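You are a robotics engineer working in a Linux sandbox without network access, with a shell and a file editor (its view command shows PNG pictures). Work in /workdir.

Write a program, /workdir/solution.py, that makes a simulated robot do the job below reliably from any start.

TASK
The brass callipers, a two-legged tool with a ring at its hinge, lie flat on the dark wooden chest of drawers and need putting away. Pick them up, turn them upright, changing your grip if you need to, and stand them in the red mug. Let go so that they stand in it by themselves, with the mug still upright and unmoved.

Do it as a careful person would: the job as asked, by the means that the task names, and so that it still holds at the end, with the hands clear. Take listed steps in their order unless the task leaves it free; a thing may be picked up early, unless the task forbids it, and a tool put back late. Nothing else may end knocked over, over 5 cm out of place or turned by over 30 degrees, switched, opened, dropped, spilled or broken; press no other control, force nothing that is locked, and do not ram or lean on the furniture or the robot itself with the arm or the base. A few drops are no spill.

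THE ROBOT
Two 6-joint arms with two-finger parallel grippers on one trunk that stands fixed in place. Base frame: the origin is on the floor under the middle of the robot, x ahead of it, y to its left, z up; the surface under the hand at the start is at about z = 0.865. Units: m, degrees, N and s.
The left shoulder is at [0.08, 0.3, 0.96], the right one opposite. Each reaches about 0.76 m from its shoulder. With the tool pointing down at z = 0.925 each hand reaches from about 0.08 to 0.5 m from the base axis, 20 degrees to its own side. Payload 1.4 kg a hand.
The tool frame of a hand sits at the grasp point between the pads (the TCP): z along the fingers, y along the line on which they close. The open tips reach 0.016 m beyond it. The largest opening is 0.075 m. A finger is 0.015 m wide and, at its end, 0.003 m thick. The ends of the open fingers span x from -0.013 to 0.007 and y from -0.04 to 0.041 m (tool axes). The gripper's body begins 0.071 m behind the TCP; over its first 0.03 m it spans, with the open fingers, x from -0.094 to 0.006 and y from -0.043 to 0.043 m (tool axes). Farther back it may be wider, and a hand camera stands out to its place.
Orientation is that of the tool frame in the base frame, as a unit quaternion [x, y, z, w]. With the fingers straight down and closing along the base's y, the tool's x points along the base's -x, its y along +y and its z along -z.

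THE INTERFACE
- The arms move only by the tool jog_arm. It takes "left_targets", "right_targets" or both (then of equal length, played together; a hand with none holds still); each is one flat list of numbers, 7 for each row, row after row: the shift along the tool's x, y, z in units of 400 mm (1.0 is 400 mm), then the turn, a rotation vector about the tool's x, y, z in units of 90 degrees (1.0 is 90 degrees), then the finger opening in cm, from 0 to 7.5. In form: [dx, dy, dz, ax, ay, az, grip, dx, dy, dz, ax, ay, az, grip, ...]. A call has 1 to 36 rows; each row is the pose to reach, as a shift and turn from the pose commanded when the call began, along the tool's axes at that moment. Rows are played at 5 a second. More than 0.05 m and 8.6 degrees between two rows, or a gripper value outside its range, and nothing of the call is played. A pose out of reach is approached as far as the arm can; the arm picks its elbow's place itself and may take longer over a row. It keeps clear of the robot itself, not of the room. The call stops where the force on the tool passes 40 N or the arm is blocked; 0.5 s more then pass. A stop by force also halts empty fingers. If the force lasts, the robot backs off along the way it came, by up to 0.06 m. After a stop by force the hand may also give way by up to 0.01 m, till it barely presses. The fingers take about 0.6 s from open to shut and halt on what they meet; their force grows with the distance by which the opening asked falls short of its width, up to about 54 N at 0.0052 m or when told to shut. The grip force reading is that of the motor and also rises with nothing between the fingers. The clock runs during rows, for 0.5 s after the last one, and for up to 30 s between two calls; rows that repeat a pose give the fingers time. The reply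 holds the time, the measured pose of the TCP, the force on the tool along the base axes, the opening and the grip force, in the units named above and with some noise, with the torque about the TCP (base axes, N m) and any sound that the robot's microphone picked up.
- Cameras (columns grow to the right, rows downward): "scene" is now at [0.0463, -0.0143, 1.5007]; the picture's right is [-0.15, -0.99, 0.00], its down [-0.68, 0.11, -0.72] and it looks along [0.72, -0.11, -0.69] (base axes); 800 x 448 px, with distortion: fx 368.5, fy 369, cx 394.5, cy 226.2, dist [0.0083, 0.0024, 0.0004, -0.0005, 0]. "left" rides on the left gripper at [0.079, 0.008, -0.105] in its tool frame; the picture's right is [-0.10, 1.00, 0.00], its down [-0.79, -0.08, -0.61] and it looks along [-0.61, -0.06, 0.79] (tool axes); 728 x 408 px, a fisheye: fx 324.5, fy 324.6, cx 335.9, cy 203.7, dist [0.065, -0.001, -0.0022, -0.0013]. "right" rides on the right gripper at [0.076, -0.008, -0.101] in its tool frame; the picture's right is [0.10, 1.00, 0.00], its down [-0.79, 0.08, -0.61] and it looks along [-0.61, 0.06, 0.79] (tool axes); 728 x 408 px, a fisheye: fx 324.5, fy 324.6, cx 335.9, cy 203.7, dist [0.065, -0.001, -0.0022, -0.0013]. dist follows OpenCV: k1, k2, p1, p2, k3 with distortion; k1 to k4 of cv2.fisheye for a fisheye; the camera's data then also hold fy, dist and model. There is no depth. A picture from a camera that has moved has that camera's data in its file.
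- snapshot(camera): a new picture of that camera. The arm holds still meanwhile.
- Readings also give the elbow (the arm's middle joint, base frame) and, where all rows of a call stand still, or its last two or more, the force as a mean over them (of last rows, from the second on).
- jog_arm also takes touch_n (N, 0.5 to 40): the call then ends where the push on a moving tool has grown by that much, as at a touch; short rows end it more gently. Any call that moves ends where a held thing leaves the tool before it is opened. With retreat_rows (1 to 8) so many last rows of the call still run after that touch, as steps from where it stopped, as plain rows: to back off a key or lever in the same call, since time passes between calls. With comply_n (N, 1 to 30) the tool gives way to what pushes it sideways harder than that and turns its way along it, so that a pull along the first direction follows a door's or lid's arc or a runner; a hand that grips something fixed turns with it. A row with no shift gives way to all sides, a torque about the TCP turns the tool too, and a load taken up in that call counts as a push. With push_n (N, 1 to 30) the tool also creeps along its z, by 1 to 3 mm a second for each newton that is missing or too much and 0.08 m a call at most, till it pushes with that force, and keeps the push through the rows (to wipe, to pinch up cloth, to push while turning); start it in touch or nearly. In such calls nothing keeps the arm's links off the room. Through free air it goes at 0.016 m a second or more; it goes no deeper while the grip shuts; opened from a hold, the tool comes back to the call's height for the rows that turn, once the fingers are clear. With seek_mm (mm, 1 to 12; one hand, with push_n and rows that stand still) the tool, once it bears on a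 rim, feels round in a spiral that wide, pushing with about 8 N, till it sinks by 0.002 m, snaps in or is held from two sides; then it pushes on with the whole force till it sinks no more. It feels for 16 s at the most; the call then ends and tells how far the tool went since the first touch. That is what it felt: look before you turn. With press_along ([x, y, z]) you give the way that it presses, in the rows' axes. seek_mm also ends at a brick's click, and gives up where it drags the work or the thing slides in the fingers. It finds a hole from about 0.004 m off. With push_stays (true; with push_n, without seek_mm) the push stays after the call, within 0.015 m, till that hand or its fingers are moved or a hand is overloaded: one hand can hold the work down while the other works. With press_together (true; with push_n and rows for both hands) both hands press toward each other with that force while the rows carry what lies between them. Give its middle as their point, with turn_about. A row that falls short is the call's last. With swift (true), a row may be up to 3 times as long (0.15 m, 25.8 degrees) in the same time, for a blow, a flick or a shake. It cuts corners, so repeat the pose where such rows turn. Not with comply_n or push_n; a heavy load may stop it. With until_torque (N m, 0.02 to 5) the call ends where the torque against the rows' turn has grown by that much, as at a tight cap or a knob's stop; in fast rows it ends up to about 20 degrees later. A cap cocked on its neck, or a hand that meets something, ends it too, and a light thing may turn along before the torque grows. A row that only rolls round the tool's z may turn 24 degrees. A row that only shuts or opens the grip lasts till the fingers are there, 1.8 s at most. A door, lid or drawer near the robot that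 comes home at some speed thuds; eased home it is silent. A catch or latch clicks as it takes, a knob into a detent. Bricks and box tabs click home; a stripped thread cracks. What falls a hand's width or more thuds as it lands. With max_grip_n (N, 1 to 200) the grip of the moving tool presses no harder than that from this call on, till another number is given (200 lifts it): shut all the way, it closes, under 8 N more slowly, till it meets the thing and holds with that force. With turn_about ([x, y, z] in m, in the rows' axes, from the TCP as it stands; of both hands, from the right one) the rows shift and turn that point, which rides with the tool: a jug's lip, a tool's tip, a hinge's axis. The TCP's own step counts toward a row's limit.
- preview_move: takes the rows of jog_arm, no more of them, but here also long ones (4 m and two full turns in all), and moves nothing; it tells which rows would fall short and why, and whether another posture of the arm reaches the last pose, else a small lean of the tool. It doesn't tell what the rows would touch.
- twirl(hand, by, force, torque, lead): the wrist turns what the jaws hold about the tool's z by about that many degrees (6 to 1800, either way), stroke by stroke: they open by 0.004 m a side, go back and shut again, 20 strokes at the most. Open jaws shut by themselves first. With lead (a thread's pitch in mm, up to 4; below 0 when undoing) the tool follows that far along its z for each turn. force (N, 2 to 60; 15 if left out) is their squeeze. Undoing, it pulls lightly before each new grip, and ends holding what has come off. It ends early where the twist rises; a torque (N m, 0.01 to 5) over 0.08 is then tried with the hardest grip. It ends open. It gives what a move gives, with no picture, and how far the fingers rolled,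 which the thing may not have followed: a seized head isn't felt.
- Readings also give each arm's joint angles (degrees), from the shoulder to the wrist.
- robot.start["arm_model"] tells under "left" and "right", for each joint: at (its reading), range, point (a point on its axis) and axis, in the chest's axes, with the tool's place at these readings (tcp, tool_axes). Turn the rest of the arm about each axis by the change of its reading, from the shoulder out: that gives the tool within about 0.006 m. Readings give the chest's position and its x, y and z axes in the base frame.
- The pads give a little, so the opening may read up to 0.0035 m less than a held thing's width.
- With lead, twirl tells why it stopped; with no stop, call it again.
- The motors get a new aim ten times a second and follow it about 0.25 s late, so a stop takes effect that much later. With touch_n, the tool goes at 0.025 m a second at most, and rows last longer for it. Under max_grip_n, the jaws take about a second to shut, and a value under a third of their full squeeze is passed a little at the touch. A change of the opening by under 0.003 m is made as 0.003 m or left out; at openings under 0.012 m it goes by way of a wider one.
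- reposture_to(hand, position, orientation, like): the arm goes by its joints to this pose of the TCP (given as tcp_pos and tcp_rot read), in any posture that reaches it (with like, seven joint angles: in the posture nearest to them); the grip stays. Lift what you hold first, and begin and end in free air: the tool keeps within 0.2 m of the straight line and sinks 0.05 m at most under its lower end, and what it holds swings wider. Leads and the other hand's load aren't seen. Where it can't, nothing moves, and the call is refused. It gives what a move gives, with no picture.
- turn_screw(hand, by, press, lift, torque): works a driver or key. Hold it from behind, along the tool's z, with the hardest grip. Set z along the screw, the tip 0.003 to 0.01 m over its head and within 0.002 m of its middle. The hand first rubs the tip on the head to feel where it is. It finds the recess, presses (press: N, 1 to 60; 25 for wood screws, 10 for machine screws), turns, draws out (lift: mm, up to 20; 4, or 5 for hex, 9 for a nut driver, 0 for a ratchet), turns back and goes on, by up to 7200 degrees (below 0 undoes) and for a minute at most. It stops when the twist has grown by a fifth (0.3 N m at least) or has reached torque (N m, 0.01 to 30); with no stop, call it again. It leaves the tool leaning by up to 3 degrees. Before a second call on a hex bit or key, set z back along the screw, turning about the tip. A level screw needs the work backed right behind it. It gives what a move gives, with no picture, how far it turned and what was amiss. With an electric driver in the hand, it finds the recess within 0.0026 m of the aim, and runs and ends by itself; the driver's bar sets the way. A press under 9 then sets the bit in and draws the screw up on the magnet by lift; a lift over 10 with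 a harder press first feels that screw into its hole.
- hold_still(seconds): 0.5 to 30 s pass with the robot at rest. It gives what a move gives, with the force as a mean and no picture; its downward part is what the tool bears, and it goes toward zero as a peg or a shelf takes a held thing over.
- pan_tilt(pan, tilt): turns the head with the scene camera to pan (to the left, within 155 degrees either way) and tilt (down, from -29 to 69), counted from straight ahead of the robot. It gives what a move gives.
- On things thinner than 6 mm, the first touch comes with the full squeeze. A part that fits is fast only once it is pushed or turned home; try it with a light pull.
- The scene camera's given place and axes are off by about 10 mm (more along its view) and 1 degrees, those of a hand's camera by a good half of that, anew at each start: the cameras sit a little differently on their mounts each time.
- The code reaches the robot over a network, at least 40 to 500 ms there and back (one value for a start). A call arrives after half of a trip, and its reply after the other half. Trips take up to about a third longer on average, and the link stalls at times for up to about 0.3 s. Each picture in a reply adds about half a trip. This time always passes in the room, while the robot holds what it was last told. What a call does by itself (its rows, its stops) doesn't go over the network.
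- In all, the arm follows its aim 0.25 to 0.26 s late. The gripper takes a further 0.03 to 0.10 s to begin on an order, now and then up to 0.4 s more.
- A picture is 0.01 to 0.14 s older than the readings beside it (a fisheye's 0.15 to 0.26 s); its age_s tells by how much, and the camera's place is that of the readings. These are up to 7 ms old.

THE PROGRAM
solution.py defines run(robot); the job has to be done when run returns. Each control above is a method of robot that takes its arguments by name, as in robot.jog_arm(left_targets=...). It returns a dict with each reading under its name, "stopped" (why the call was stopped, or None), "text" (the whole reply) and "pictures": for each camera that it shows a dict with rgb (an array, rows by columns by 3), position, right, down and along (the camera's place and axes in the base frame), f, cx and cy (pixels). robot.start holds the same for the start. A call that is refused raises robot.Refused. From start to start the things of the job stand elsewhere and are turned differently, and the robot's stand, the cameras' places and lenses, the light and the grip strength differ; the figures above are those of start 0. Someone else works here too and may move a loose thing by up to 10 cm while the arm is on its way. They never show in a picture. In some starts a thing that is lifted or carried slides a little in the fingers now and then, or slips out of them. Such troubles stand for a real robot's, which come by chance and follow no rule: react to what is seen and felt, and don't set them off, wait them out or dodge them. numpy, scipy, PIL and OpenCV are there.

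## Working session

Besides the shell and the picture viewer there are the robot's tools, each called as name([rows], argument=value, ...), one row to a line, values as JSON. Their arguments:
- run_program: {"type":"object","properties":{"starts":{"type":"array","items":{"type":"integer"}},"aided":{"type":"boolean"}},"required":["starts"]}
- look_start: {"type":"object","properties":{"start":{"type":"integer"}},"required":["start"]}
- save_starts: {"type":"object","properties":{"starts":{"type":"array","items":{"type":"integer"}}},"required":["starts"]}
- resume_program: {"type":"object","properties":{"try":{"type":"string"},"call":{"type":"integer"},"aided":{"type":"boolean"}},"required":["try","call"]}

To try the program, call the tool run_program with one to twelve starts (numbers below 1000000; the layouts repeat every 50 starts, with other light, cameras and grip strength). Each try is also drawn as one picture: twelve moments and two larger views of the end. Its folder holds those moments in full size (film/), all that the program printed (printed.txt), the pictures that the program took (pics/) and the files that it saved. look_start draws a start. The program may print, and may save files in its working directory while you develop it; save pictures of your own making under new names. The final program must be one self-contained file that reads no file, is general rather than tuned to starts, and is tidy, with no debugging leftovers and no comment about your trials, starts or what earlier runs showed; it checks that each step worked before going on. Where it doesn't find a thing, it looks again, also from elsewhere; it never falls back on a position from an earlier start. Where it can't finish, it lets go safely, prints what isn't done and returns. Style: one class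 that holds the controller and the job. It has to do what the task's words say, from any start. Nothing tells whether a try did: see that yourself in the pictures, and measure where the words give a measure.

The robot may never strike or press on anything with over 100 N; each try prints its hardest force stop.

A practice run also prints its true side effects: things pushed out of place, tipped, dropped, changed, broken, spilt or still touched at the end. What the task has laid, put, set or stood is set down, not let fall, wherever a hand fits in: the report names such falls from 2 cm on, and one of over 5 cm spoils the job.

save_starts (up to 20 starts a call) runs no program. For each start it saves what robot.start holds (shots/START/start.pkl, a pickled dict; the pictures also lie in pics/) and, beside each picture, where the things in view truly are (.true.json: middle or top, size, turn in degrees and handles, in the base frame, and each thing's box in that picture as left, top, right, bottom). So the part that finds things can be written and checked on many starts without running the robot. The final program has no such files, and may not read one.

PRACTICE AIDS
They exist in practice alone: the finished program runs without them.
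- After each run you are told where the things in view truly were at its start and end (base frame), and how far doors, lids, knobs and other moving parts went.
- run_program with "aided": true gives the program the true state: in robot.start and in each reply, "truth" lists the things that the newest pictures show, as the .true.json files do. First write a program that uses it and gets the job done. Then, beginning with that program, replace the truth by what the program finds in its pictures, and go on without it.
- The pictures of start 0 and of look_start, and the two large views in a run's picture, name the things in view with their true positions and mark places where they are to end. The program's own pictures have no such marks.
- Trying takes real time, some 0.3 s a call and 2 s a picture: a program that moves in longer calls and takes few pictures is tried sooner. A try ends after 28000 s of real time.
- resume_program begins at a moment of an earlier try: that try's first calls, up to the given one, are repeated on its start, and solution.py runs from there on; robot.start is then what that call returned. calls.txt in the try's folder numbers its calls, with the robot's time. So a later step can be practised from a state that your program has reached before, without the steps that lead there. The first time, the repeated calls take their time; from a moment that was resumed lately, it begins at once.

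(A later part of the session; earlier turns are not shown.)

run_program(starts=[250,252,253,254,256,259,261,264,267,269,273,278], aided=false)

```text
start 250: the program ran to its end; ended at 149 s after 80 calls; force stops 0; side effects: none; picture: runs/024_start250/film.png
truly, at the start (base frame, m): brass map callipers middle [0.523, -0.02, 0.872], turned -90.0 degrees; red mug top [0.493, 0.105, 0.872], turned -166.0 degrees; magnifying glass middle [0.44, -0.22, 0.874], turned -90.0 degrees; wax tin middle [0.43, -0.42, 0.876], turned -90.0 degrees; plan chest paper drawer middle [0.478, -0.19, 0.754], slid to 0.0 (shut 0.0, open 0.344); mug middle [0.476, 0.101, 0.912], turned -166.0 degrees; book middle [0.552, 0.403, 0.9], turned -90.0 degrees; duster middle [0.43, -0.55, 0.88]; book middle [0.556, 0.432, 0.901], turned -90.0 degrees; polishing pad middle [0.58, -0.42, 0.88]; book middle [0.58, 0.463, 0.918], turned -90.0 degrees; book middle [0.562, 0.493, 0.911], turned -90.0 degrees; plan chest prints drawer middle [0.478, -0.19, 0.632], slid to 0.0 (shut 0.0, open 0.344); book middle [0.557, 0.547, 0.893], turned -90.0 degrees; book middle [0.585, 0.519, 0.914], turned -90.0 degrees; book middle [0.56, 0.573, 0.891], turned -90.0 degrees
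truly, at the end (base frame, m): brass map callipers middle [0.491, 0.131, 0.956], turned 3.0 degrees; red mug top [0.493, 0.105, 0.872], turned -166.0 degrees; wax tin middle [0.43, -0.42, 0.876], turned -90.0 degrees; magnifying glass middle [0.44, -0.22, 0.874], turned -90.0 degrees; duster middle [0.43, -0.55, 0.88]; book middle [0.552, 0.403, 0.9], turned -90.0 degrees; book middle [0.556, 0.432, 0.901], turned -90.0 degrees; book middle [0.562, 0.493, 0.911], turned -90.0 degrees; book middle [0.58, 0.463, 0.918], turned -90.0 degrees; polishing pad middle [0.58, -0.42, 0.88]; mug middle [0.476, 0.1, 0.912], turned -166.0 degrees; plan chest paper drawer middle [0.478, -0.19, 0.754], slid to 0.0 (shut 0.0, open 0.344); book middle [0.557, 0.547, 0.893], turned -90.0 degrees; book middle [0.585, 0.519, 0.914], turned -90.0 degrees; book middle [0.56, 0.573, 0.891], turned -90.0 degrees; book middle [0.575, 0.591, 0.911], turned -90.0 degrees
truly, parts that move: plan chest paper drawer slides from 0 (shut) to 344 (open) mm: 0 at the start, 0 to 0 on the way, 0 at the end; plan chest prints drawer slides from 0 (shut) to 344 (open) mm: 0 at the start, 0 to 0 on the way, 0 at the end; thread drawer slides from 0 (shut) to 104 (open) mm: 0 at the start, 0 to 0 on the way, 0 at the end; corners drawer slides from 0 (shut) to 104 (open) mm: -0 at the start, -0 to -0 on the way, -0 at the end; wax drawer slides from 0 (shut) to 104 (open) mm: -0 at the start, -0 to -0 on the way, -0 at the end; chalk drawer slides from 0 (shut) to 104 (open) mm: -0 at the start, -0 to -0 on the way, -0 at the end; screws drawer slides from 0 (shut) to 104 (open) mm: 0 at the start, 0 to 0 on the way, 0 at the end
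The callipers stand in the mug.

start 252: the program ran to its end; ended at 183 s after 118 calls; force stops 0; side effects: none; picture: runs/024_start252/film.png
truly, at the start (base frame, m): brass map callipers middle [0.573, -0.12, 0.872], turned -90.0 degrees; red mug top [0.504, -0.022, 0.872], turned -7.0 degrees; magnifying glass middle [0.49, -0.32, 0.874], turned -90.0 degrees; plan chest paper drawer middle [0.528, -0.29, 0.754], slid to 0.0 (shut 0.0, open 0.344); book middle [0.602, 0.303, 0.9], turned -90.0 degrees; book middle [0.606, 0.332, 0.901], turned -90.0 degrees; book middle [0.612, 0.393, 0.911], turned -90.0 degrees; wax tin middle [0.48, -0.52, 0.876], turned -90.0 degrees; book middle [0.63, 0.363, 0.918], turned -90.0 degrees; book middle [0.607, 0.447, 0.893], turned -90.0 degrees; book middle [0.635, 0.419, 0.914], turned -90.0 degrees; book middle [0.61, 0.473, 0.891], turned -90.0 degrees; plan chest prints drawer middle [0.528, -0.29, 0.632], slid to 0.0 (shut 0.0, open 0.344); book middle [0.625, 0.491, 0.911], turned -90.0 degrees; mug middle [0.522, -0.024, 0.912], turned -7.0 degrees; book middle [0.613, 0.507, 0.901], turned -90.0 degrees
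truly, at the end (base frame, m): brass map callipers middle [0.515, 0.002, 0.956], turned -24.0 degrees; red mug top [0.504, -0.022, 0.872], turned -7.0 degrees; magnifying glass middle [0.49, -0.32, 0.874], turned -90.0 degrees; wax tin middle [0.48, -0.52, 0.876], turned -90.0 degrees; book middle [0.602, 0.303, 0.9], turned -90.0 degrees; book middle [0.606, 0.332, 0.901], turned -90.0 degrees; plan chest paper drawer middle [0.528, -0.29, 0.754], slid to 0.0 (shut 0.0, open 0.344); book middle [0.612, 0.393, 0.911], turned -90.0 degrees; book middle [0.607, 0.447, 0.893], turned -90.0 degrees; duster middle [0.48, -0.65, 0.88]; book middle [0.63, 0.363, 0.918], turned -90.0 degrees; book middle [0.61, 0.473, 0.891], turned -90.0 degrees; book middle [0.635, 0.419, 0.914], turned -90.0 degrees; book middle [0.613, 0.507, 0.901], turned -90.0 degrees; book middle [0.625, 0.491, 0.911], turned -90.0 degrees; book middle [0.608, 0.534, 0.904], turned -90.0 degrees
truly, parts that move: plan chest paper drawer slides from 0 (shut) to 344 (open) mm: 0 at the start, 0 to 0 on the way, 0 at the end; plan chest prints drawer slides from 0 (shut) to 344 (open) mm: 0 at the start, 0 to 0 on the way, 0 at the end; thread drawer slides from 0 (shut) to 104 (open) mm: 0 at the start, 0 to 0 on the way, 0 at the end; wax drawer slides from 0 (shut) to 104 (open) mm: -0 at the start, -0 to -0 on the way, -0 at the end; corners drawer slides from 0 (shut) to 104 (open) mm: -0 at the start, -0 to -0 on the way, -0 at the end; chalk drawer slides from 0 (shut) to 104 (open) mm: -0 at the start, -0 to -0 on the way, -0 at the end; plan chest railways drawer slides from 0 (shut) to 344 (open) mm: 0 at the start, 0 to 0 on the way, 0 at the end; screws drawer slides from 0 (shut) to 104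 (open) mm: 0 at the start, 0 to 0 on the way, 0 at the end
The callipers stand in the mug.

start 253: the program ran to its end; ended at 147 s after 89 calls; force stops 0; side effects: none; picture: runs/024_start253/film.png
truly, at the start (base frame, m): brass map callipers middle [0.623, -0.12, 0.872], turned -90.0 degrees; red mug top [0.564, 0.09, 0.872], turned -103.0 degrees; magnifying glass middle [0.54, -0.32, 0.874], turned -90.0 degrees; plan chest paper drawer middle [0.578, -0.29, 0.754], slid to 0.0 (shut 0.0, open 0.344); book middle [0.652, 0.303, 0.9], turned -90.0 degrees; wax tin middle [0.53, -0.52, 0.876], turned -90.0 degrees; book middle [0.656, 0.332, 0.901], turned -90.0 degrees; mug middle [0.56, 0.073, 0.912], turned -103.0 degrees; book middle [0.662, 0.393, 0.911], turned -90.0 degrees; book middle [0.68, 0.363, 0.918], turned -90.0 degrees; book middle [0.657, 0.447, 0.893], turned -90.0 degrees; plan chest prints drawer middle [0.578, -0.29, 0.632], slid to 0.0 (shut 0.0, open 0.344); book middle [0.685, 0.419, 0.914], turned -90.0 degrees; book middle [0.66, 0.473, 0.891], turned -90.0 degrees; book middle [0.663, 0.507, 0.901], turned -90.0 degrees; book middle [0.675, 0.491, 0.911], turned -90.0 degrees
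truly, at the end (base frame, m): brass map callipers middle [0.587, 0.103, 0.956], turned -61.0 degrees; red mug top [0.564, 0.09, 0.872], turned -103.0 degrees; magnifying glass middle [0.54, -0.32, 0.874], turned -90.0 degrees; wax tin middle [0.53, -0.52, 0.876], turned -90.0 degrees; plan chest paper drawer middle [0.578, -0.29, 0.754], slid to 0.0 (shut 0.0, open 0.344); book middle [0.652, 0.303, 0.9], turned -90.0 degrees; book middle [0.656, 0.332, 0.901], turned -90.0 degrees; duster middle [0.53, -0.65, 0.88]; book middle [0.662, 0.393, 0.911], turned -90.0 degrees; mug middle [0.56, 0.073, 0.912], turned -103.0 degrees; book middle [0.657, 0.447, 0.893], turned -90.0 degrees; book middle [0.68, 0.363, 0.918], turned -90.0 degrees; book middle [0.66, 0.473, 0.891], turned -90.0 degrees; book middle [0.685, 0.419, 0.914], turned -90.0 degrees; book middle [0.663, 0.507, 0.901], turned -90.0 degrees
truly, parts that move: plan chest paper drawer slides from 0 (shut) to 344 (open) mm: 0 at the start, 0 to 0 on the way, 0 at the end; plan chest prints drawer slides from 0 (shut) to 344 (open) mm: 0 at the start, 0 to 0 on the way, 0 at the end; plan chest railways drawer slides from 0 (shut) to 344 (open) mm: 0 at the start, 0 to 0 on the way, 0 at the end; thread drawer slides from 0 (shut) to 104 (open) mm: 0 at the start, 0 to 0 on the way, 0 at the end; wax drawer slides from 0 (shut) to 104 (open) mm: -0 at the start, -0 to -0 on the way, -0 at the end; corners drawer slides from 0 (shut) to 104 (open) mm: -0 at the start, -0 to -0 on the way, -0 at the end; chalk drawer slides from 0 (shut) to 104 (open) mm: -0 at the start, -0 to -0 on the way, -0 at the end; screws drawer slides from 0 (shut) to 104 (open) mm: 0 at the start, 0 to 0 on the way, 0 at the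 end
The callipers stand in the mug.

start 254: the program ran to its end; ended at 331 s after 274 calls; force stops 0; side effects: none; picture: runs/024_start254/film.png
truly, at the start (base frame, m): brass map callipers middle [0.623, -0.02, 0.872], turned -90.0 degrees; red mug top [0.487, 0.204, 0.872], turned -129.0 degrees; magnifying glass middle [0.54, -0.22, 0.874], turned -90.0 degrees; wax tin middle [0.53, -0.42, 0.876], turned -90.0 degrees; mug middle [0.476, 0.19, 0.912], turned -129.0 degrees; plan chest paper drawer middle [0.578, -0.19, 0.754], slid to 0.0 (shut 0.0, open 0.344); duster middle [0.53, -0.55, 0.88]; polishing pad middle [0.68, -0.42, 0.88]; plan chest prints drawer middle [0.578, -0.19, 0.632], slid to 0.0 (shut 0.0, open 0.344); book middle [0.652, 0.403, 0.9], turned -90.0 degrees; book middle [0.656, 0.432, 0.901], turned -90.0 degrees; book middle [0.662, 0.493, 0.911], turned -90.0 degrees; book middle [0.68, 0.463, 0.918], turned -90.0 degrees; wax drawer middle [0.776, -0.3, 1.071], slid to -0.0 (shut 0.0, open 0.104); book middle [0.657, 0.547, 0.893], turned -90.0 degrees; plan chest railways drawer middle [0.578, -0.19, 0.51], slid to 0.0 (shut 0.0, open 0.344)
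truly, at the end (base frame, m): brass map callipers middle [0.51, 0.218, 0.956], turned -60.0 degrees; red mug top [0.487, 0.204, 0.872], turned -129.0 degrees; mug middle [0.476, 0.19, 0.912], turned -129.0 degrees; wax tin middle [0.53, -0.42, 0.876], turned -90.0 degrees; magnifying glass middle [0.54, -0.22, 0.874], turned -90.0 degrees; duster middle [0.53, -0.55, 0.88]; book middle [0.652, 0.403, 0.9], turned -90.0 degrees; book middle [0.656, 0.432, 0.901], turned -90.0 degrees; plan chest paper drawer middle [0.578, -0.19, 0.754], slid to 0.0 (shut 0.0, open 0.344); book middle [0.662, 0.493, 0.911], turned -90.0 degrees; polishing pad middle [0.68, -0.42, 0.88]; book middle [0.68, 0.463, 0.918], turned -90.0 degrees
truly, parts that move: plan chest paper drawer slides from 0 (shut) to 344 (open) mm: 0 at the start, 0 to 0 on the way, 0 at the end; plan chest prints drawer slides from 0 (shut) to 344 (open) mm: 0 at the start, 0 to 0 on the way, 0 at the end; wax drawer slides from 0 (shut) to 104 (open) mm: -0 at the start, -0 to -0 on the way, -0 at the end; plan chest railways drawer slides from 0 (shut) to 344 (open) mm: 0 at the start, 0 to 0 on the way, 0 at the end; cord drawer slides from 0 (shut) to 104 (open) mm: -0 at the start, -0 to -0 on the way, -0 at the end; thread drawer slides from 0 (shut) to 104 (open) mm: 0 at the start, 0 to 0 on the way, 0 at the end; screws drawer slides from 0 (shut) to 104 (open) mm: 0 at the start, 0 to 0 on the way, 0 at the end; corners drawer slides from 0 (shut) to 104 (open) mm: -0 at the start, -0 to -0 on the way, -0 at the end
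Setback: stopped in row 5 (right hand): the held thing left the tool; the commanded pose is now the measured one
Setback: stopped in row 7 (right hand): the held thing left the tool; the commanded pose is now the measured one
Setback: stopped in row 8 (right hand): the held thing left the tool; the commanded pose is now the measured one
Setback: stopped in row 5 (right hand): the held thing left the tool; the commanded pose is now the measured one
The callipers stand in the mug.

start 256: the program ran to its end; ended at 147 s after 87 calls; force stops 0; side effects: none; picture: runs/024_start256/film.png
truly, at the start (base frame, m): brass map callipers middle [0.573, -0.07, 0.872], turned -90.0 degrees; red mug top [0.438, 0.076, 0.872], turned -71.0 degrees; magnifying glass middle [0.49, -0.27, 0.874], turned -90.0 degrees; wax tin middle [0.48, -0.47, 0.876], turned -90.0 degrees; plan chest paper drawer middle [0.528, -0.24, 0.754], slid to 0.0 (shut 0.0, open 0.344); book middle [0.602, 0.353, 0.9], turned -90.0 degrees; book middle [0.606, 0.382, 0.901], turned -90.0 degrees; mug middle [0.444, 0.059, 0.912], turned -71.0 degrees; book middle [0.612, 0.443, 0.911], turned -90.0 degrees; book middle [0.63, 0.413, 0.918], turned -90.0 degrees; book middle [0.607, 0.497, 0.893], turned -90.0 degrees; polishing pad middle [0.63, -0.47, 0.88]; book middle [0.635, 0.469, 0.914], turned -90.0 degrees; plan chest prints drawer middle [0.528, -0.24, 0.632], slid to 0.0 (shut 0.0, open 0.344); book middle [0.61, 0.523, 0.891], turned -90.0 degrees; duster middle [0.48, -0.6, 0.88]
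truly, at the end (base frame, m): brass map callipers middle [0.457, 0.095, 0.956], turned -46.0 degrees; red mug top [0.438, 0.076, 0.872], turned -71.0 degrees; magnifying glass middle [0.49, -0.27, 0.874], turned -90.0 degrees; wax tin middle [0.48, -0.47, 0.876], turned -90.0 degrees; duster middle [0.48, -0.6, 0.88]; mug middle [0.444, 0.059, 0.912], turned -71.0 degrees; book middle [0.602, 0.353, 0.9], turned -90.0 degrees; book middle [0.606, 0.382, 0.901], turned -90.0 degrees; plan chest paper drawer middle [0.528, -0.24, 0.754], slid to 0.0 (shut 0.0, open 0.344); book middle [0.612, 0.443, 0.911], turned -90.0 degrees; book middle [0.63, 0.413, 0.918], turned -90.0 degrees; book middle [0.607, 0.497, 0.893], turned -90.0 degrees; book middle [0.61, 0.523, 0.891], turned -90.0 degrees; book middle [0.635, 0.469, 0.914], turned -90.0 degrees; polishing pad middle [0.63, -0.47, 0.88]; book middle [0.613, 0.557, 0.901], turned -90.0 degrees
truly, parts that move: plan chest paper drawer slides from 0 (shut) to 344 (open) mm: 0 at the start, 0 to 0 on the way, 0 at the end; plan chest prints drawer slides from 0 (shut) to 344 (open) mm: 0 at the start, 0 to 0 on the way, 0 at the end; wax drawer slides from 0 (shut) to 104 (open) mm: -0 at the start, -0 to -0 on the way, -0 at the end; thread drawer slides from 0 (shut) to 104 (open) mm: 0 at the start, 0 to 0 on the way, 0 at the end; corners drawer slides from 0 (shut) to 104 (open) mm: -0 at the start, -0 to -0 on the way, -0 at the end; chalk drawer slides from 0 (shut) to 104 (open) mm: -0 at the start, -0 to -0 on the way, -0 at the end; plan chest railways drawer slides from 0 (shut) to 344 (open) mm: 0 at the start, 0 to 0 on the way, 0 at the end; screws drawer slides from 0 (shut) to 104 (open) mm: 0 at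 the start, 0 to 0 on the way, 0 at the end
The callipers stand in the mug.

start 259: the program ran to its end; ended at 141 s after 88 calls; force stops 0; side effects: none; picture: runs/024_start259/film.png
truly, at the start (base frame, m): brass map callipers middle [0.623, -0.07, 0.872], turned -90.0 degrees; red mug top [0.493, 0.176, 0.872], turned 36.0 degrees; magnifying glass middle [0.54, -0.27, 0.874], turned -90.0 degrees; mug middle [0.507, 0.187, 0.912], turned 36.0 degrees; wax tin middle [0.53, -0.47, 0.876], turned -90.0 degrees; plan chest paper drawer middle [0.578, -0.24, 0.754], slid to 0.0 (shut 0.0, open 0.344); book middle [0.652, 0.353, 0.9], turned -90.0 degrees; book middle [0.656, 0.382, 0.901], turned -90.0 degrees; book middle [0.662, 0.443, 0.911], turned -90.0 degrees; book middle [0.68, 0.413, 0.918], turned -90.0 degrees; plan chest prints drawer middle [0.578, -0.24, 0.632], slid to 0.0 (shut 0.0, open 0.344); book middle [0.657, 0.497, 0.893], turned -90.0 degrees; duster middle [0.53, -0.6, 0.88]; polishing pad middle [0.68, -0.47, 0.88]; book middle [0.685, 0.469, 0.914], turned -90.0 degrees; book middle [0.66, 0.523, 0.891], turned -90.0 degrees
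truly, at the end (base frame, m): brass map callipers middle [0.496, 0.202, 0.956], turned -5.0 degrees; red mug top [0.493, 0.176, 0.872], turned 36.0 degrees; mug middle [0.507, 0.186, 0.912], turned 36.0 degrees; magnifying glass middle [0.54, -0.27, 0.874], turned -90.0 degrees; wax tin middle [0.53, -0.47, 0.876], turned -90.0 degrees; duster middle [0.53, -0.6, 0.88]; book middle [0.652, 0.353, 0.9], turned -90.0 degrees; book middle [0.656, 0.382, 0.901], turned -90.0 degrees; plan chest paper drawer middle [0.578, -0.24, 0.754], slid to 0.0 (shut 0.0, open 0.344); book middle [0.662, 0.443, 0.911], turned -90.0 degrees; book middle [0.68, 0.413, 0.918], turned -90.0 degrees; book middle [0.657, 0.497, 0.893], turned -90.0 degrees
truly, parts that move: plan chest paper drawer slides from 0 (shut) to 344 (open) mm: 0 at the start, 0 to 0 on the way, 0 at the end; plan chest prints drawer slides from 0 (shut) to 344 (open) mm: 0 at the start, 0 to 0 on the way, 0 at the end; plan chest railways drawer slides from 0 (shut) to 344 (open) mm: 0 at the start, 0 to 0 on the way, 0 at the end; wax drawer slides from 0 (shut) to 104 (open) mm: -0 at the start, -0 to -0 on the way, -0 at the end; thread drawer slides from 0 (shut) to 104 (open) mm: 0 at the start, 0 to 0 on the way, 0 at the end; corners drawer slides from 0 (shut) to 104 (open) mm: -0 at the start, -0 to -0 on the way, -0 at the end; screws drawer slides from 0 (shut) to 104 (open) mm: 0 at the start, 0 to 0 on the way, 0 at the end; chalk drawer slides from 0 (shut) to 104 (open) mm: -0 at the start, -0 to -0 on the way, -0 at the end
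The callipers stand in the mug.

start 261: the program ran to its end; ended at 916 s after 318 calls; force stops 0; side effects: none; picture: runs/024_start261/film.png
truly, at the start (base frame, m): brass map callipers middle [0.623, -0.07, 0.872], turned -90.0 degrees; red mug top [0.544, 0.142, 0.872], turned 46.0 degrees; magnifying glass middle [0.54, -0.27, 0.874], turned -90.0 degrees; wax tin middle [0.53, -0.47, 0.876], turned -90.0 degrees; mug middle [0.557, 0.155, 0.912], turned 46.0 degrees; plan chest paper drawer middle [0.578, -0.24, 0.754], slid to 0.0 (shut 0.0, open 0.344); book middle [0.652, 0.353, 0.9], turned -90.0 degrees; book middle [0.656, 0.382, 0.901], turned -90.0 degrees; book middle [0.662, 0.443, 0.911], turned -90.0 degrees; book middle [0.68, 0.413, 0.918], turned -90.0 degrees; plan chest prints drawer middle [0.578, -0.24, 0.632], slid to 0.0 (shut 0.0, open 0.344); book middle [0.657, 0.497, 0.893], turned -90.0 degrees; duster middle [0.53, -0.6, 0.88]; polishing pad middle [0.68, -0.47, 0.88]; book middle [0.685, 0.469, 0.914], turned -90.0 degrees; book middle [0.66, 0.523, 0.891], turned -90.0 degrees
truly, at the end (base frame, m): brass map callipers middle [0.469, 0.032, 0.87], turned -123.0 degrees; red mug top [0.544, 0.142, 0.872], turned 46.0 degrees; wax tin middle [0.53, -0.47, 0.876], turned -90.0 degrees; magnifying glass middle [0.54, -0.27, 0.874], turned -90.0 degrees; mug middle [0.557, 0.155, 0.912], turned 46.0 degrees; duster middle [0.53, -0.6, 0.88]; book middle [0.652, 0.353, 0.9], turned -90.0 degrees; book middle [0.656, 0.382, 0.901], turned -90.0 degrees; plan chest paper drawer middle [0.578, -0.24, 0.754], slid to 0.0 (shut 0.0, open 0.344); book middle [0.662, 0.443, 0.911], turned -90.0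 degrees; book middle [0.68, 0.413, 0.918], turned -90.0 degrees; book middle [0.657, 0.497, 0.893], turned -90.0 degrees
truly, parts that move: plan chest paper drawer slides from 0 (shut) to 344 (open) mm: 0 at the start, 0 to 0 on the way, 0 at the end; plan chest prints drawer slides from 0 (shut) to 344 (open) mm: 0 at the start, 0 to 0 on the way, 0 at the end; plan chest railways drawer slides from 0 (shut) to 344 (open) mm: 0 at the start, 0 to 0 on the way, 0 at the end; wax drawer slides from 0 (shut) to 104 (open) mm: -0 at the start, -0 to -0 on the way, -0 at the end; thread drawer slides from 0 (shut) to 104 (open) mm: 0 at the start, 0 to 0 on the way, 0 at the end; corners drawer slides from 0 (shut) to 104 (open) mm: -0 at the start, -0 to -0 on the way, -0 at the end; screws drawer slides from 0 (shut) to 104 (open) mm: 0 at the start, 0 to 0 on the way, 0 at the end; chalk drawer slides from 0 (shut) to 104 (open) mm: -0 at the start, -0 to -0 on the way, -0 at the end
Setback: the hinge is out of reach
Setback: the hinge is out of reach
Setback: the hinge is out of reach
Setback: the hinge is out of reach
Not done: the callipers were not seen standing in the mug.

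start 264: the program ran to its end; ended at 173 s after 126 calls; force stops 0; side effects: none; picture: runs/024_start264/film.png
truly, at the start (base frame, m): brass map callipers middle [0.573, -0.02, 0.872], turned -90.0 degrees; red mug top [0.506, 0.105, 0.872], turned -26.0 degrees; magnifying glass middle [0.49, -0.22, 0.874], turned -90.0 degrees; wax tin middle [0.48, -0.42, 0.876], turned -90.0 degrees; plan chest paper drawer middle [0.528, -0.19, 0.754], slid to 0.0 (shut 0.0, open 0.344); polishing pad middle [0.63, -0.42, 0.88]; duster middle [0.48, -0.55, 0.88]; mug middle [0.522, 0.097, 0.912], turned -26.0 degrees; plan chest prints drawer middle [0.528, -0.19, 0.632], slid to 0.0 (shut 0.0, open 0.344); book middle [0.602, 0.403, 0.9], turned -90.0 degrees; book middle [0.606, 0.432, 0.901], turned -90.0 degrees; book middle [0.612, 0.493, 0.911], turned -90.0 degrees; book middle [0.63, 0.463, 0.918], turned -90.0 degrees; wax drawer middle [0.726, -0.3, 1.071], slid to -0.0 (shut 0.0, open 0.104); book middle [0.607, 0.547, 0.893], turned -90.0 degrees; cord drawer middle [0.726, -0.431, 1.071], slid to -0.0 (shut 0.0, open 0.104)
truly, at the end (base frame, m): brass map callipers middle [0.527, 0.122, 0.956], turned -50.0 degrees; red mug top [0.506, 0.105, 0.872], turned -26.0 degrees; wax tin middle [0.48, -0.42, 0.876], turned -90.0 degrees; magnifying glass middle [0.49, -0.22, 0.874], turned -90.0 degrees; duster middle [0.48, -0.55, 0.88]; book middle [0.602, 0.403, 0.9], turned -90.0 degrees; book middle [0.606, 0.432, 0.901], turned -90.0 degrees; mug middle [0.522, 0.097, 0.912], turned -26.0 degrees; book middle [0.612, 0.493, 0.911], turned -90.0 degrees; book middle [0.63, 0.463, 0.918], turned -90.0 degrees; polishing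 pad middle [0.63, -0.42, 0.88]; plan chest paper drawer middle [0.528, -0.19, 0.754], slid to 0.0 (shut 0.0, open 0.344); book middle [0.607, 0.547, 0.893], turned -90.0 degrees; book middle [0.635, 0.519, 0.914], turned -90.0 degrees; book middle [0.61, 0.573, 0.891], turned -90.0 degrees; book middle [0.625, 0.591, 0.911], turned -90.0 degrees
truly, parts that move: plan chest paper drawer slides from 0 (shut) to 344 (open) mm: 0 at the start, 0 to 0 on the way, 0 at the end; plan chest prints drawer slides from 0 (shut) to 344 (open) mm: 0 at the start, 0 to 0 on the way, 0 at the end; wax drawer slides from 0 (shut) to 104 (open) mm: -0 at the start, -0 to -0 on the way, -0 at the end; cord drawer slides from 0 (shut) to 104 (open) mm: -0 at the start, -0 to -0 on the way, -0 at the end; thread drawer slides from 0 (shut) to 104 (open) mm: 0 at the start, 0 to 0 on the way, 0 at the end; corners drawer slides from 0 (shut) to 104 (open) mm: -0 at the start, -0 to -0 on the way, -0 at the end; plan chest railways drawer slides from 0 (shut) to 344 (open) mm: 0 at the start, 0 to 0 on the way, 0 at the end; screws drawer slides from 0 (shut) to 104 (open) mm: 0 at the start, 0 to 0 on the way, 0 at the end
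Setback: the callipers have been moved
The callipers stand in the mug.

start 267: the program ran to its end; ended at 238 s after 138 calls; force stops 0; side effects: none; picture: runs/024_start267/film.png
truly, at the start (base frame, m): brass map callipers middle [0.523, -0.07, 0.872], turned -90.0 degrees; red mug top [0.371, 0.166, 0.872], turned -126.0 degrees; magnifying glass middle [0.44, -0.27, 0.874], turned -90.0 degrees; mug middle [0.36, 0.152, 0.912], turned -126.0 degrees; wax tin middle [0.43, -0.47, 0.876], turned -90.0 degrees; plan chest paper drawer middle [0.478, -0.24, 0.754], slid to 0.0 (shut 0.0, open 0.344); book middle [0.552, 0.353, 0.9], turned -90.0 degrees; book middle [0.556, 0.382, 0.901], turned -90.0 degrees; book middle [0.562, 0.443, 0.911], turned -90.0 degrees; book middle [0.58, 0.413, 0.918], turned -90.0 degrees; plan chest prints drawer middle [0.478, -0.24, 0.632], slid to 0.0 (shut 0.0, open 0.344); polishing pad middle [0.58, -0.47, 0.88]; book middle [0.557, 0.497, 0.893], turned -90.0 degrees; duster middle [0.43, -0.6, 0.88]; book middle [0.585, 0.469, 0.914], turned -90.0 degrees; book middle [0.56, 0.523, 0.891], turned -90.0 degrees
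truly, at the end (base frame, m): brass map callipers middle [0.366, 0.192, 0.956], turned 11.0 degrees; red mug top [0.371, 0.166, 0.872], turned -126.0 degrees; magnifying glass middle [0.44, -0.27, 0.874], turned -90.0 degrees; wax tin middle [0.43, -0.47, 0.876], turned -90.0 degrees; mug middle [0.36, 0.152, 0.912], turned -126.0 degrees; book middle [0.552, 0.353, 0.9], turned -90.0 degrees; book middle [0.556, 0.382, 0.901], turned -90.0 degrees; duster middle [0.43, -0.6, 0.88]; book middle [0.562, 0.443, 0.911], turned -90.0 degrees; book middle [0.58, 0.413, 0.918], turned -90.0 degrees; book middle [0.557, 0.497, 0.893], turned -90.0 degrees; plan chest paper drawer middle [0.478, -0.24, 0.754], slid to 0.0 (shut 0.0, open 0.344); book middle [0.585, 0.469, 0.914], turned -90.0 degrees; book middle [0.56, 0.523, 0.891], turned -90.0 degrees; polishing pad middle [0.58, -0.47, 0.88]; book middle [0.575, 0.541, 0.911], turned -90.0 degrees
truly, parts that move: plan chest paper drawer slides from 0 (shut) to 344 (open) mm: 0 at the start, 0 to 0 on the way, 0 at the end; plan chest prints drawer slides from 0 (shut) to 344 (open) mm: 0 at the start, 0 to 0 on the way, 0 at the end; thread drawer slides from 0 (shut) to 104 (open) mm: 0 at the start, 0 to 0 on the way, 0 at the end; corners drawer slides from 0 (shut) to 104 (open) mm: -0 at the start, -0 to -0 on the way, -0 at the end; wax drawer slides from 0 (shut) to 104 (open) mm: -0 at the start, -0 to -0 on the way, -0 at the end; chalk drawer slides from 0 (shut) to 104 (open) mm: -0 at the start, -0 to -0 on the way, -0 at the end
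Setback: the callipers are not where they were seen
Setback: stopped in row 5 (right hand): the held thing left the tool; the commanded pose is now the measured one
Setback: stopped in row 6 (right hand): the held thing left the tool; the commanded pose is now the measured one
The callipers stand in the mug.

start 269: the program ran to its end; ended at 205 s after 147 calls; force stops 0; side effects: none; picture: runs/024_start269/film.png
truly, at the start (base frame, m): brass map callipers middle [0.573, -0.12, 0.872], turned -90.0 degrees; red mug top [0.486, 0.078, 0.872], turned 58.0 degrees; magnifying glass middle [0.49, -0.32, 0.874], turned -90.0 degrees; plan chest paper drawer middle [0.528, -0.29, 0.754], slid to 0.0 (shut 0.0, open 0.344); book middle [0.602, 0.303, 0.9], turned -90.0 degrees; book middle [0.606, 0.332, 0.901], turned -90.0 degrees; wax tin middle [0.48, -0.52, 0.876], turned -90.0 degrees; mug middle [0.495, 0.093, 0.912], turned 58.0 degrees; book middle [0.612, 0.393, 0.911], turned -90.0 degrees; book middle [0.63, 0.363, 0.918], turned -90.0 degrees; book middle [0.607, 0.447, 0.893], turned -90.0 degrees; book middle [0.635, 0.419, 0.914], turned -90.0 degrees; book middle [0.61, 0.473, 0.891], turned -90.0 degrees; plan chest prints drawer middle [0.528, -0.29, 0.632], slid to 0.0 (shut 0.0, open 0.344); book middle [0.625, 0.491, 0.911], turned -90.0 degrees; book middle [0.613, 0.507, 0.901], turned -90.0 degrees
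truly, at the end (base frame, m): brass map callipers middle [0.493, 0.103, 0.956], turned -16.0 degrees; red mug top [0.486, 0.078, 0.872], turned 58.0 degrees; magnifying glass middle [0.49, -0.32, 0.874], turned -90.0 degrees; wax tin middle [0.48, -0.52, 0.876], turned -90.0 degrees; plan chest paper drawer middle [0.528, -0.29, 0.754], slid to 0.0 (shut 0.0, open 0.344); book middle [0.602, 0.303, 0.9], turned -90.0 degrees; book middle [0.606, 0.332, 0.901], turned -90.0 degrees; book middle [0.612, 0.393, 0.911], turned -90.0 degrees; mug middle [0.495, 0.093, 0.912], turned 58.0 degrees; book middle [0.607, 0.447, 0.893], turned -90.0 degrees; duster middle [0.48, -0.65, 0.88]; book middle [0.63, 0.363, 0.918], turned -90.0 degrees; book middle [0.61, 0.473, 0.891], turned -90.0 degrees; book middle [0.635, 0.419, 0.914], turned -90.0 degrees; book middle [0.613, 0.507, 0.901], turned -90.0 degrees; book middle [0.625, 0.491, 0.911], turned -90.0 degrees
truly, parts that move: plan chest paper drawer slides from 0 (shut) to 344 (open) mm: 0 at the start, 0 to 0 on the way, 0 at the end; plan chest prints drawer slides from 0 (shut) to 344 (open) mm: 0 at the start, 0 to 0 on the way, 0 at the end; thread drawer slides from 0 (shut) to 104 (open) mm: 0 at the start, 0 to 0 on the way, 0 at the end; wax drawer slides from 0 (shut) to 104 (open) mm: -0 at the start, -0 to -0 on the way, -0 at the end; corners drawer slides from 0 (shut) to 104 (open) mm: -0 at the start, -0 to -0 on the way, -0 at the end; screws drawer slides from 0 (shut) to 104 (open) mm: 0 at the start, 0 to 0 on the way, 0 at the end; chalk drawer slides from 0 (shut) to 104 (open) mm: -0 at the start, -0 to -0 on the way, -0 at the end
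Setback: stopped in row 1 (right hand): the held thing left the tool; the commanded pose is now the measured one
Setback: the callipers are not where they were seen
The callipers stand in the mug.

start 273: the program ran to its end; ended at 142 s after 126 calls; force stops 0; side effects: none; picture: runs/024_start273/film.png
truly, at the start (base frame, m): brass map callipers middle [0.573, -0.07, 0.872], turned -90.0 degrees; red mug top [0.562, 0.166, 0.872], turned -119.0 degrees; magnifying glass middle [0.49, -0.27, 0.874], turned -90.0 degrees; wax tin middle [0.48, -0.47, 0.876], turned -90.0 degrees; plan chest paper drawer middle [0.528, -0.24, 0.754], slid to 0.0 (shut 0.0, open 0.344); book middle [0.602, 0.353, 0.9], turned -90.0 degrees; mug middle [0.553, 0.15, 0.912], turned -119.0 degrees; book middle [0.606, 0.382, 0.901], turned -90.0 degrees; book middle [0.612, 0.443, 0.911], turned -90.0 degrees; book middle [0.63, 0.413, 0.918], turned -90.0 degrees; polishing pad middle [0.63, -0.47, 0.88]; book middle [0.607, 0.497, 0.893], turned -90.0 degrees; book middle [0.635, 0.469, 0.914], turned -90.0 degrees; plan chest prints drawer middle [0.528, -0.24, 0.632], slid to 0.0 (shut 0.0, open 0.344); book middle [0.61, 0.523, 0.891], turned -90.0 degrees; duster middle [0.48, -0.6, 0.88]
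truly, at the end (base frame, m): brass map callipers middle [0.589, 0.17, 0.956], turned -86.0 degrees; red mug top [0.562, 0.169, 0.872], turned -115.0 degrees; magnifying glass middle [0.49, -0.27, 0.874], turned -90.0 degrees; wax tin middle [0.48, -0.47, 0.876], turned -90.0 degrees; duster middle [0.48, -0.6, 0.88]; book middle [0.602, 0.353, 0.9], turned -90.0 degrees; book middle [0.606, 0.382, 0.901], turned -90.0 degrees; book middle [0.612, 0.443, 0.911], turned -90.0 degrees; mug middle [0.554, 0.153, 0.912], turned -115.0 degrees; plan chest paper drawer middle [0.528, -0.24, 0.754], slid to 0.0 (shut 0.0, open 0.344); book middle [0.63, 0.413, 0.918], turned -90.0 degrees; book middle [0.607, 0.497, 0.893], turned -90.0 degrees; book middle [0.61, 0.523, 0.891], turned -90.0 degrees; book middle [0.635, 0.469, 0.914], turned -90.0 degrees; polishing pad middle [0.63, -0.47, 0.88]; book middle [0.613, 0.557, 0.901], turned -90.0 degrees
truly, parts that move: plan chest paper drawer slides from 0 (shut) to 344 (open) mm: 0 at the start, 0 to 0 on the way, 0 at the end; plan chest prints drawer slides from 0 (shut) to 344 (open) mm: 0 at the start, 0 to 0 on the way, 0 at the end; wax drawer slides from 0 (shut) to 104 (open) mm: -0 at the start, -0 to -0 on the way, -0 at the end; thread drawer slides from 0 (shut) to 104 (open) mm: 0 at the start, 0 to 0 on the way, 0 at the end; corners drawer slides from 0 (shut) to 104 (open) mm: -0 at the start, -0 to -0 on the way, -0 at the end; chalk drawer slides from 0 (shut) to 104 (open) mm: -0 at the start, -0 to -0 on the way, -0 at the end
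Setback: the fingers did not come to the hinge
The callipers stand in the mug.

start 278: the program ran to its end; ended at 104 s after 76 calls; force stops 0; side effects: none; picture: runs/024_start278/film.png
truly, at the start (base frame, m): brass map callipers middle [0.523, -0.07, 0.872], turned -90.0 degrees; red mug top [0.463, 0.174, 0.872], turned -22.0 degrees; magnifying glass middle [0.44, -0.27, 0.874], turned -90.0 degrees; mug middle [0.48, 0.167, 0.912], turned -22.0 degrees; wax tin middle [0.43, -0.47, 0.876], turned -90.0 degrees; plan chest paper drawer middle [0.478, -0.24, 0.754], slid to 0.0 (shut 0.0, open 0.344); book middle [0.552, 0.353, 0.9], turned -90.0 degrees; book middle [0.556, 0.382, 0.901], turned -90.0 degrees; book middle [0.562, 0.443, 0.911], turned -90.0 degrees; book middle [0.58, 0.413, 0.918], turned -90.0 degrees; plan chest prints drawer middle [0.478, -0.24, 0.632], slid to 0.0 (shut 0.0, open 0.344); book middle [0.557, 0.497, 0.893], turned -90.0 degrees; polishing pad middle [0.58, -0.47, 0.88]; book middle [0.585, 0.469, 0.914], turned -90.0 degrees; duster middle [0.43, -0.6, 0.88]; book middle [0.56, 0.523, 0.891], turned -90.0 degrees
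truly, at the end (base frame, m): brass map callipers middle [0.476, 0.197, 0.956], turned -30.0 degrees; red mug top [0.463, 0.174, 0.872], turned -22.0 degrees; magnifying glass middle [0.44, -0.27, 0.874], turned -90.0 degrees; wax tin middle [0.43, -0.47, 0.876], turned -90.0 degrees; mug middle [0.48, 0.167, 0.912], turned -22.0 degrees; book middle [0.552, 0.353, 0.9], turned -90.0 degrees; book middle [0.556, 0.382, 0.901], turned -90.0 degrees; duster middle [0.43, -0.6, 0.88]; book middle [0.562, 0.443, 0.911], turned -90.0 degrees; book middle [0.58, 0.413, 0.918], turned -90.0 degrees; plan chest paper drawer middle [0.478, -0.24, 0.754], slid to 0.0 (shut 0.0, open 0.344); book middle [0.557, 0.497, 0.893], turned -90.0 degrees; book middle [0.585, 0.469, 0.914], turned -90.0 degrees; book middle [0.56, 0.523, 0.891], turned -90.0 degrees; polishing pad middle [0.58, -0.47, 0.88]; book middle [0.575, 0.541, 0.911], turned -90.0 degrees
truly, parts that move: plan chest paper drawer slides from 0 (shut) to 344 (open) mm: 0 at the start, 0 to 0 on the way, 0 at the end; plan chest prints drawer slides from 0 (shut) to 344 (open) mm: 0 at the start, 0 to 0 on the way, 0 at the end; thread drawer slides from 0 (shut) to 104 (open) mm: 0 at the start, 0 to 0 on the way, 0 at the end; corners drawer slides from 0 (shut) to 104 (open) mm: -0 at the start, -0 to -0 on the way, -0 at the end; wax drawer slides from 0 (shut) to 104 (open) mm: -0 at the start, -0 to -0 on the way, -0 at the end; chalk drawer slides from 0 (shut) to 104 (open) mm: -0 at the start, -0 to -0 on the way, -0 at the end; screws drawer slides from 0 (shut) to 104 (open) mm: 0 at the start, 0 to 0 on the way, 0 at the end
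The callipers stand in the mug.
```

```bash
cd /workdir; grep -E "^plan|^SETBACK|^lying|^agree|^inspect|^edge" runs/024_start261/log.txt | cut -c1-190 | head -70
```

```text
edge 0.408 shelf [0.538, 0.262]
lying 0.520 [0.6725, -0.0625, 0.87] -0.291 0.972
plan 7.330 (right, [-75.0, -17.5, 0.0]mm, 0, 30) [[0.6725, -0.0625], [0.6125, -0.0622], [0.5075, 0.0425]] [-0.3, -30.3] edge 0.408
inspect 0.760 [0.66, -0.0748, 0.8693] [-0.6468, -0.1343, 1.064] 0.962
agree [-12.7, -11.7, -0.0]mm 1.065
lying 0.520 [0.6725, -0.0625, 0.87] -0.301 0.978
inspect 0.750 [0.6601, -0.0747, 0.869] [-1.4936, -0.2213, 0.9231] 0.962
agree [-12.8, -10.1, -0.0]mm 0.926
plan 8.014 (right, [-90.0, -20.0, 0.0]mm, 0, 22) [[0.6597, -0.0726], [0.5997, -0.0723], [0.5097, 0.0174]] [-0.3, -30.3] edge 0.395
edge 0.396 shelf [0.526, 0.252]
lying 0.570 [0.4992, 0.024, 0.87] -29.903 0.983
plan 2.646 (right, [-75.0, -17.5, 0.0]mm, 0, 14) [[0.4992, 0.024], [0.4992, 0.024], [0.4992, -0.126]] [-29.9, 60.1] edge 0.396
inspect 0.700 [0.5135, 0.0158, 0.8674] [-0.4825, -0.588, 1.437] 0.911
agree [12.8, -8.1, -0.0]mm 1.438
plan 4.204 (right, [-75.0, -17.5, 0.0]mm, 0, 14) [[0.512, 0.0159], [0.512, 0.0159], [0.497, -0.1191]] [-29.9, 70.1] edge 0.409
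edge 0.409 shelf [0.539, 0.244]
lying 0.540 [0.4983, -0.1325, 0.87] 68.335 0.917
inspect 0.670 [0.4921, -0.119, 0.8648] [-2.7, 2.3, 2.3] 0.982
agree [-2.0, 16.7, 0.0]mm 2.286
lying 0.540 [0.4982, -0.1326, 0.87] 68.391 0.918
inspect 0.680 [0.492, -0.1191, 0.8648] [-2.4, 2.2, 2.3] 0.995
agree [-2.1, 16.2, 0.0]mm 2.376
SETBACK the hinge is out of reach
edge 0.406 shelf [0.536, 0.26]
lying 0.550 [0.496, -0.1163, 0.87] 68.422 0.917
plan 6.881 (right, [-75.0, -17.5, 0.0]mm, 0, 14) [[0.496, -0.1163], [0.485, -0.1442], [0.511, 0.0187]] [68.4, -31.6] edge 0.406
inspect 0.670 [0.4931, -0.1196, 0.8646] [-3.0, 1.5, 2.0] 0.988
agree [0.1, 0.2, 0.0]mm 2.029
edge 0.406 shelf [0.536, 0.26]
lying 0.550 [0.5109, 0.035, 0.87] -29.377 0.978
plan 4.764 (left, [-75.0, -17.5, 0.0]mm, 0, 6) [[0.5109, 0.035], [0.5109, 0.035], [0.4659, 0.035]] [-29.4, -69.4] edge 0.406
inspect 0.560 [0.5067, 0.0134, 0.8709] [-1.1, 0.3, -3.5] 0.867
agree [-2.7, -18.5, -0.0]mm -3.461
lying 0.550 [0.5102, 0.0353, 0.87] -29.504 0.984
inspect 0.610 [0.5066, 0.0132, 0.8711] [-0.7, -0.1, -3.4] 0.889
agree [-3.3, -19.1, -0.0]mm -3.384
plan 6.271 (left, [-90.0, -20.0, 0.0]mm, 0, 6) [[0.5076, 0.0159], [0.5076, 0.0159], [0.5076, 0.0159]] [-29.4, -29.4] edge 0.403
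edge 0.403 shelf [0.533, 0.244]
lying 0.560 [0.5042, 0.0152, 0.87] -30.554 0.984
plan 2.635 (right, [-75.0, -17.5, 0.0]mm, 0, 14) [[0.5042, 0.0152], [0.5042, 0.0152], [0.4892, -0.1048]] [-30.6, 69.4] edge 0.403
inspect 0.680 [0.5086, 0.0176, 0.8687] [-0.5281, -1.5056, 0.7617] 0.908
agree [1.5, 3.0, -0.0]mm 0.758
edge 0.405 shelf [0.535, 0.244]
lying 0.560 [0.4899, -0.1121, 0.87] 67.397 0.930
inspect 0.710 [0.4879, -0.1001, 0.8647] [-2.8, 2.0, 2.1] 0.986
agree [1.7, 15.4, 0.0]mm 2.115
SETBACK the hinge is out of reach
edge 0.406 shelf [0.536, 0.262]
lying 0.560 [0.4914, -0.0968, 0.87] 67.418 0.926
plan 6.737 (right, [-75.0, -17.5, 0.0]mm, 0, 14) [[0.4914, -0.0968], [0.4914, -0.0968], [0.5064, 0.0232]] [67.4, -32.6] edge 0.406
inspect 0.690 [0.4883, -0.1007, 0.8652] [-3.1, 1.5, 1.9] 0.988
agree [-0.1, -0.2, 0.0]mm 1.950
edge 0.406 shelf [0.536, 0.262]
lying 0.550 [0.5064, 0.037, 0.87] -30.946 0.972
plan 4.787 (right, [-75.0, -17.5, 0.0]mm, 0, 22) [[0.5064, 0.037], [0.5064, 0.037], [0.5064, 0.037]] [-30.9, -30.9] edge 0.406
inspect 0.680 [0.5065, 0.0203, 0.8715] [-1.1374, -0.3619, 0.7201] 0.877
agree [-0.8, -15.0, -0.0]mm 0.726
plan 6.306 (right, [-90.0, -20.0, 0.0]mm, 0, 14) [[0.5056, 0.022], [0.5056, 0.022], [0.5056, 0.022]] [-30.9, -30.9] edge 0.405
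edge 0.406 shelf [0.536, 0.246]
lying 0.540 [0.503, 0.0192, 0.87] -31.054 0.980
plan 2.764 (right, [-75.0, -17.5, 0.0]mm, 0, 14) [[0.503, 0.0192], [0.503, 0.0192], [0.503, -0.1458]] [-31.1, 58.9] edge 0.406
inspect 0.660 [0.5049, 0.0187, 0.869] [-1.0, -1.9, 0.4] 0.898
agree [-1.5, 0.9, -0.0]mm 0.443
edge 0.404 shelf [0.534, 0.246]
lying 0.540 [0.5, -0.156, 0.87] 56.718 0.945
inspect 0.710 [0.4996, -0.1429, 0.8653] [-2.9, 1.7, 2.1] 0.974
agree [2.8, 16.2, 0.0]mm 2.066
lying 0.550 [0.4999, -0.156, 0.87] 56.790 0.946
inspect 0.700 [0.4998, -0.1422, 0.8646] [-2.5, 2.3, 2.1] 0.986
agree [3.7, 16.4, 0.0]mm 2.156
```

```bash
cd /workdir; grep -E -B7 "^SETBACK" runs/024_start254/log.txt | cut -c1-130; grep -E "^miss|^gripped|^lying" runs/024_start254/log.txt | cut -c1-130
```

```text
follow 0.740 [0.4808, -0.1232, 0.8721] [-0.6, 0.3, -0.7]mm [0.0459, -0.6307, 0.0236] 0.473
miss [1.8, 1.1, 0.5]mm
#58 t74 r at 476 -122 883.2 lag -6 2 4 r1.2 g20.6 
#59 t75 r at 479 -122 925.7 lag -2 3 -3 r0.9 g20.5 
#60 snap right None None
gripped [0.4, -0.3, 0.3]mm [2.8, -2.1, -3.9] 0.483
#61 t77 r at 475 -127 983.9 lag -7 -2 -71 r55.5 g0.0 ['stopped in row 5 (right hand): the held thing left the tool; the commanded 
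SETBACK stopped in row 5 (right hand): the held thing left the tool; the commanded pose is now the measured one
--
follow 0.770 [0.4825, -0.1079, 0.8727] [0.4, 0.8, -0.3]mm [0.2252, -0.6472, 0.0506] 0.483
miss [0.5, 0.2, 0.2]mm
#91 t108 r at 482 -109 884.1 lag -1 1 5 r0.5 g20.6 
#92 t109 r at 482 -110 931.0 lag -1 0 1 r0.6 g20.6 
#93 snap right None None
gripped [0.8, -0.1, 0.6]mm [0.0184, 0.3639, 0.3878] 0.498
#94 t112 r at 473 -114 1021.6 lag -10 -4 -33 r38.2 g0.0 ['stopped in row 7 (right hand): the held thing left the tool; the command
SETBACK stopped in row 7 (right hand): the held thing left the tool; the commanded pose is now the measured one
--
follow 0.790 [0.4646, -0.0835, 0.8729] [0.3, 0.5, -0.4]mm [0.2146, -0.5447, -0.1597] 0.466
miss [0.4, -1.5, 0.5]mm
#145 t173 r at 462 -84 883.9 lag -2 1 5 r0.4 g20.6 
#146 t175 r at 463 -84 929.8 lag -1 2 1 r0.5 g20.6 
#147 snap right None None
gripped [0.4, 0.0, 0.3]mm [1.1892, -0.0741, -1.2796] 0.526
#148 t178 r at 455 -91 1031.8 lag -10 -6 -23 r33.2 g0.0 ['stopped in row 8 (right hand): the held thing left the tool; the command
SETBACK stopped in row 8 (right hand): the held thing left the tool; the commanded pose is now the measured one
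--
#196 t246 r at 458 -85 884.1 lag -3 2 11 r0.4 g45.8 
#197 t246 r at 458 -85 884.3 lag -3 2 5 r0.4 g45.8 
#198 snap right None None
follow 0.800 [0.4603, -0.0849, 0.8732] [0.1, 0.4, -0.2]mm [0.0736, -0.4834, -0.1697] 0.479
miss [0.8, -1.6, 0.1]mm
#199 t248 r at 452 -85 883.6 lag -9 2 5 r1.5 g20.6 
#200 t250 r at 457 -84 926.3 lag -3 3 -3 r0.9 g0.0 ['stopped in row 5 (right hand): the held thing left the tool; the commanded po
SETBACK stopped in row 5 (right hand): the held thing left the tool; the commanded pose is now the measured one
lying 0.460 [0.6813, -0.0233, 0.87] -0.056 0.984
lying 0.590 [0.4746, -0.1275, 0.87] 69.845 0.942
lying 0.580 [0.4746, -0.1278, 0.87] 69.774 0.937
miss [7.2, -3.8, 0.2]mm
miss [1.8, 1.1, 0.5]mm
gripped [0.4, -0.3, 0.3]mm [2.8, -2.1, -3.9] 0.483
lying 0.540 [0.4836, -0.0965, 0.87] 76.506 0.956
miss [6.4, -4.4, -0.1]mm
miss [0.5, 0.2, 0.2]mm
gripped [0.8, -0.1, 0.6]mm [0.0184, 0.3639, 0.3878] 0.498
lying 0.540 [0.4895, -0.0568, 0.87] 74.633 0.946
lying 0.540 [0.464, -0.0738, 0.87] 75.562 0.978
miss [6.9, -4.5, 0.1]mm
miss [0.4, -1.5, 0.5]mm
gripped [0.4, 0.0, 0.3]mm [1.1892, -0.0741, -1.2796] 0.526
lying 0.570 [0.4699, -0.012, 0.87] 80.113 0.938
lying 0.530 [0.4575, -0.0749, 0.87] 81.422 1.000
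miss [8.6, -2.8, -0.6]mm
miss [0.8, -1.6, 0.1]mm
lying 0.560 [0.457, -0.0693, 0.87] 87.310 1.000
miss [7.6, -3.0, -0.1]mm
miss [0.2, 0.6, 0.2]mm
gripped [0.4, -0.0, 0.3]mm [-0.0068, 0.0828, 0.3701] 0.504
gripped [0.3, 0.0, 0.2]mm [0.0402, -0.0461, 0.3371] 0.508
gripped [2.0, 0.0, 1.5]mm [-0.6, -5.1, 0.1] 0.460
gripped [1.8, -0.0, 1.4]mm [-0.7, -5.3, -0.0] 0.513
gripped [2.0, -0.2, 1.6]mm [-0.6, -5.3, -0.0] 0.508
```

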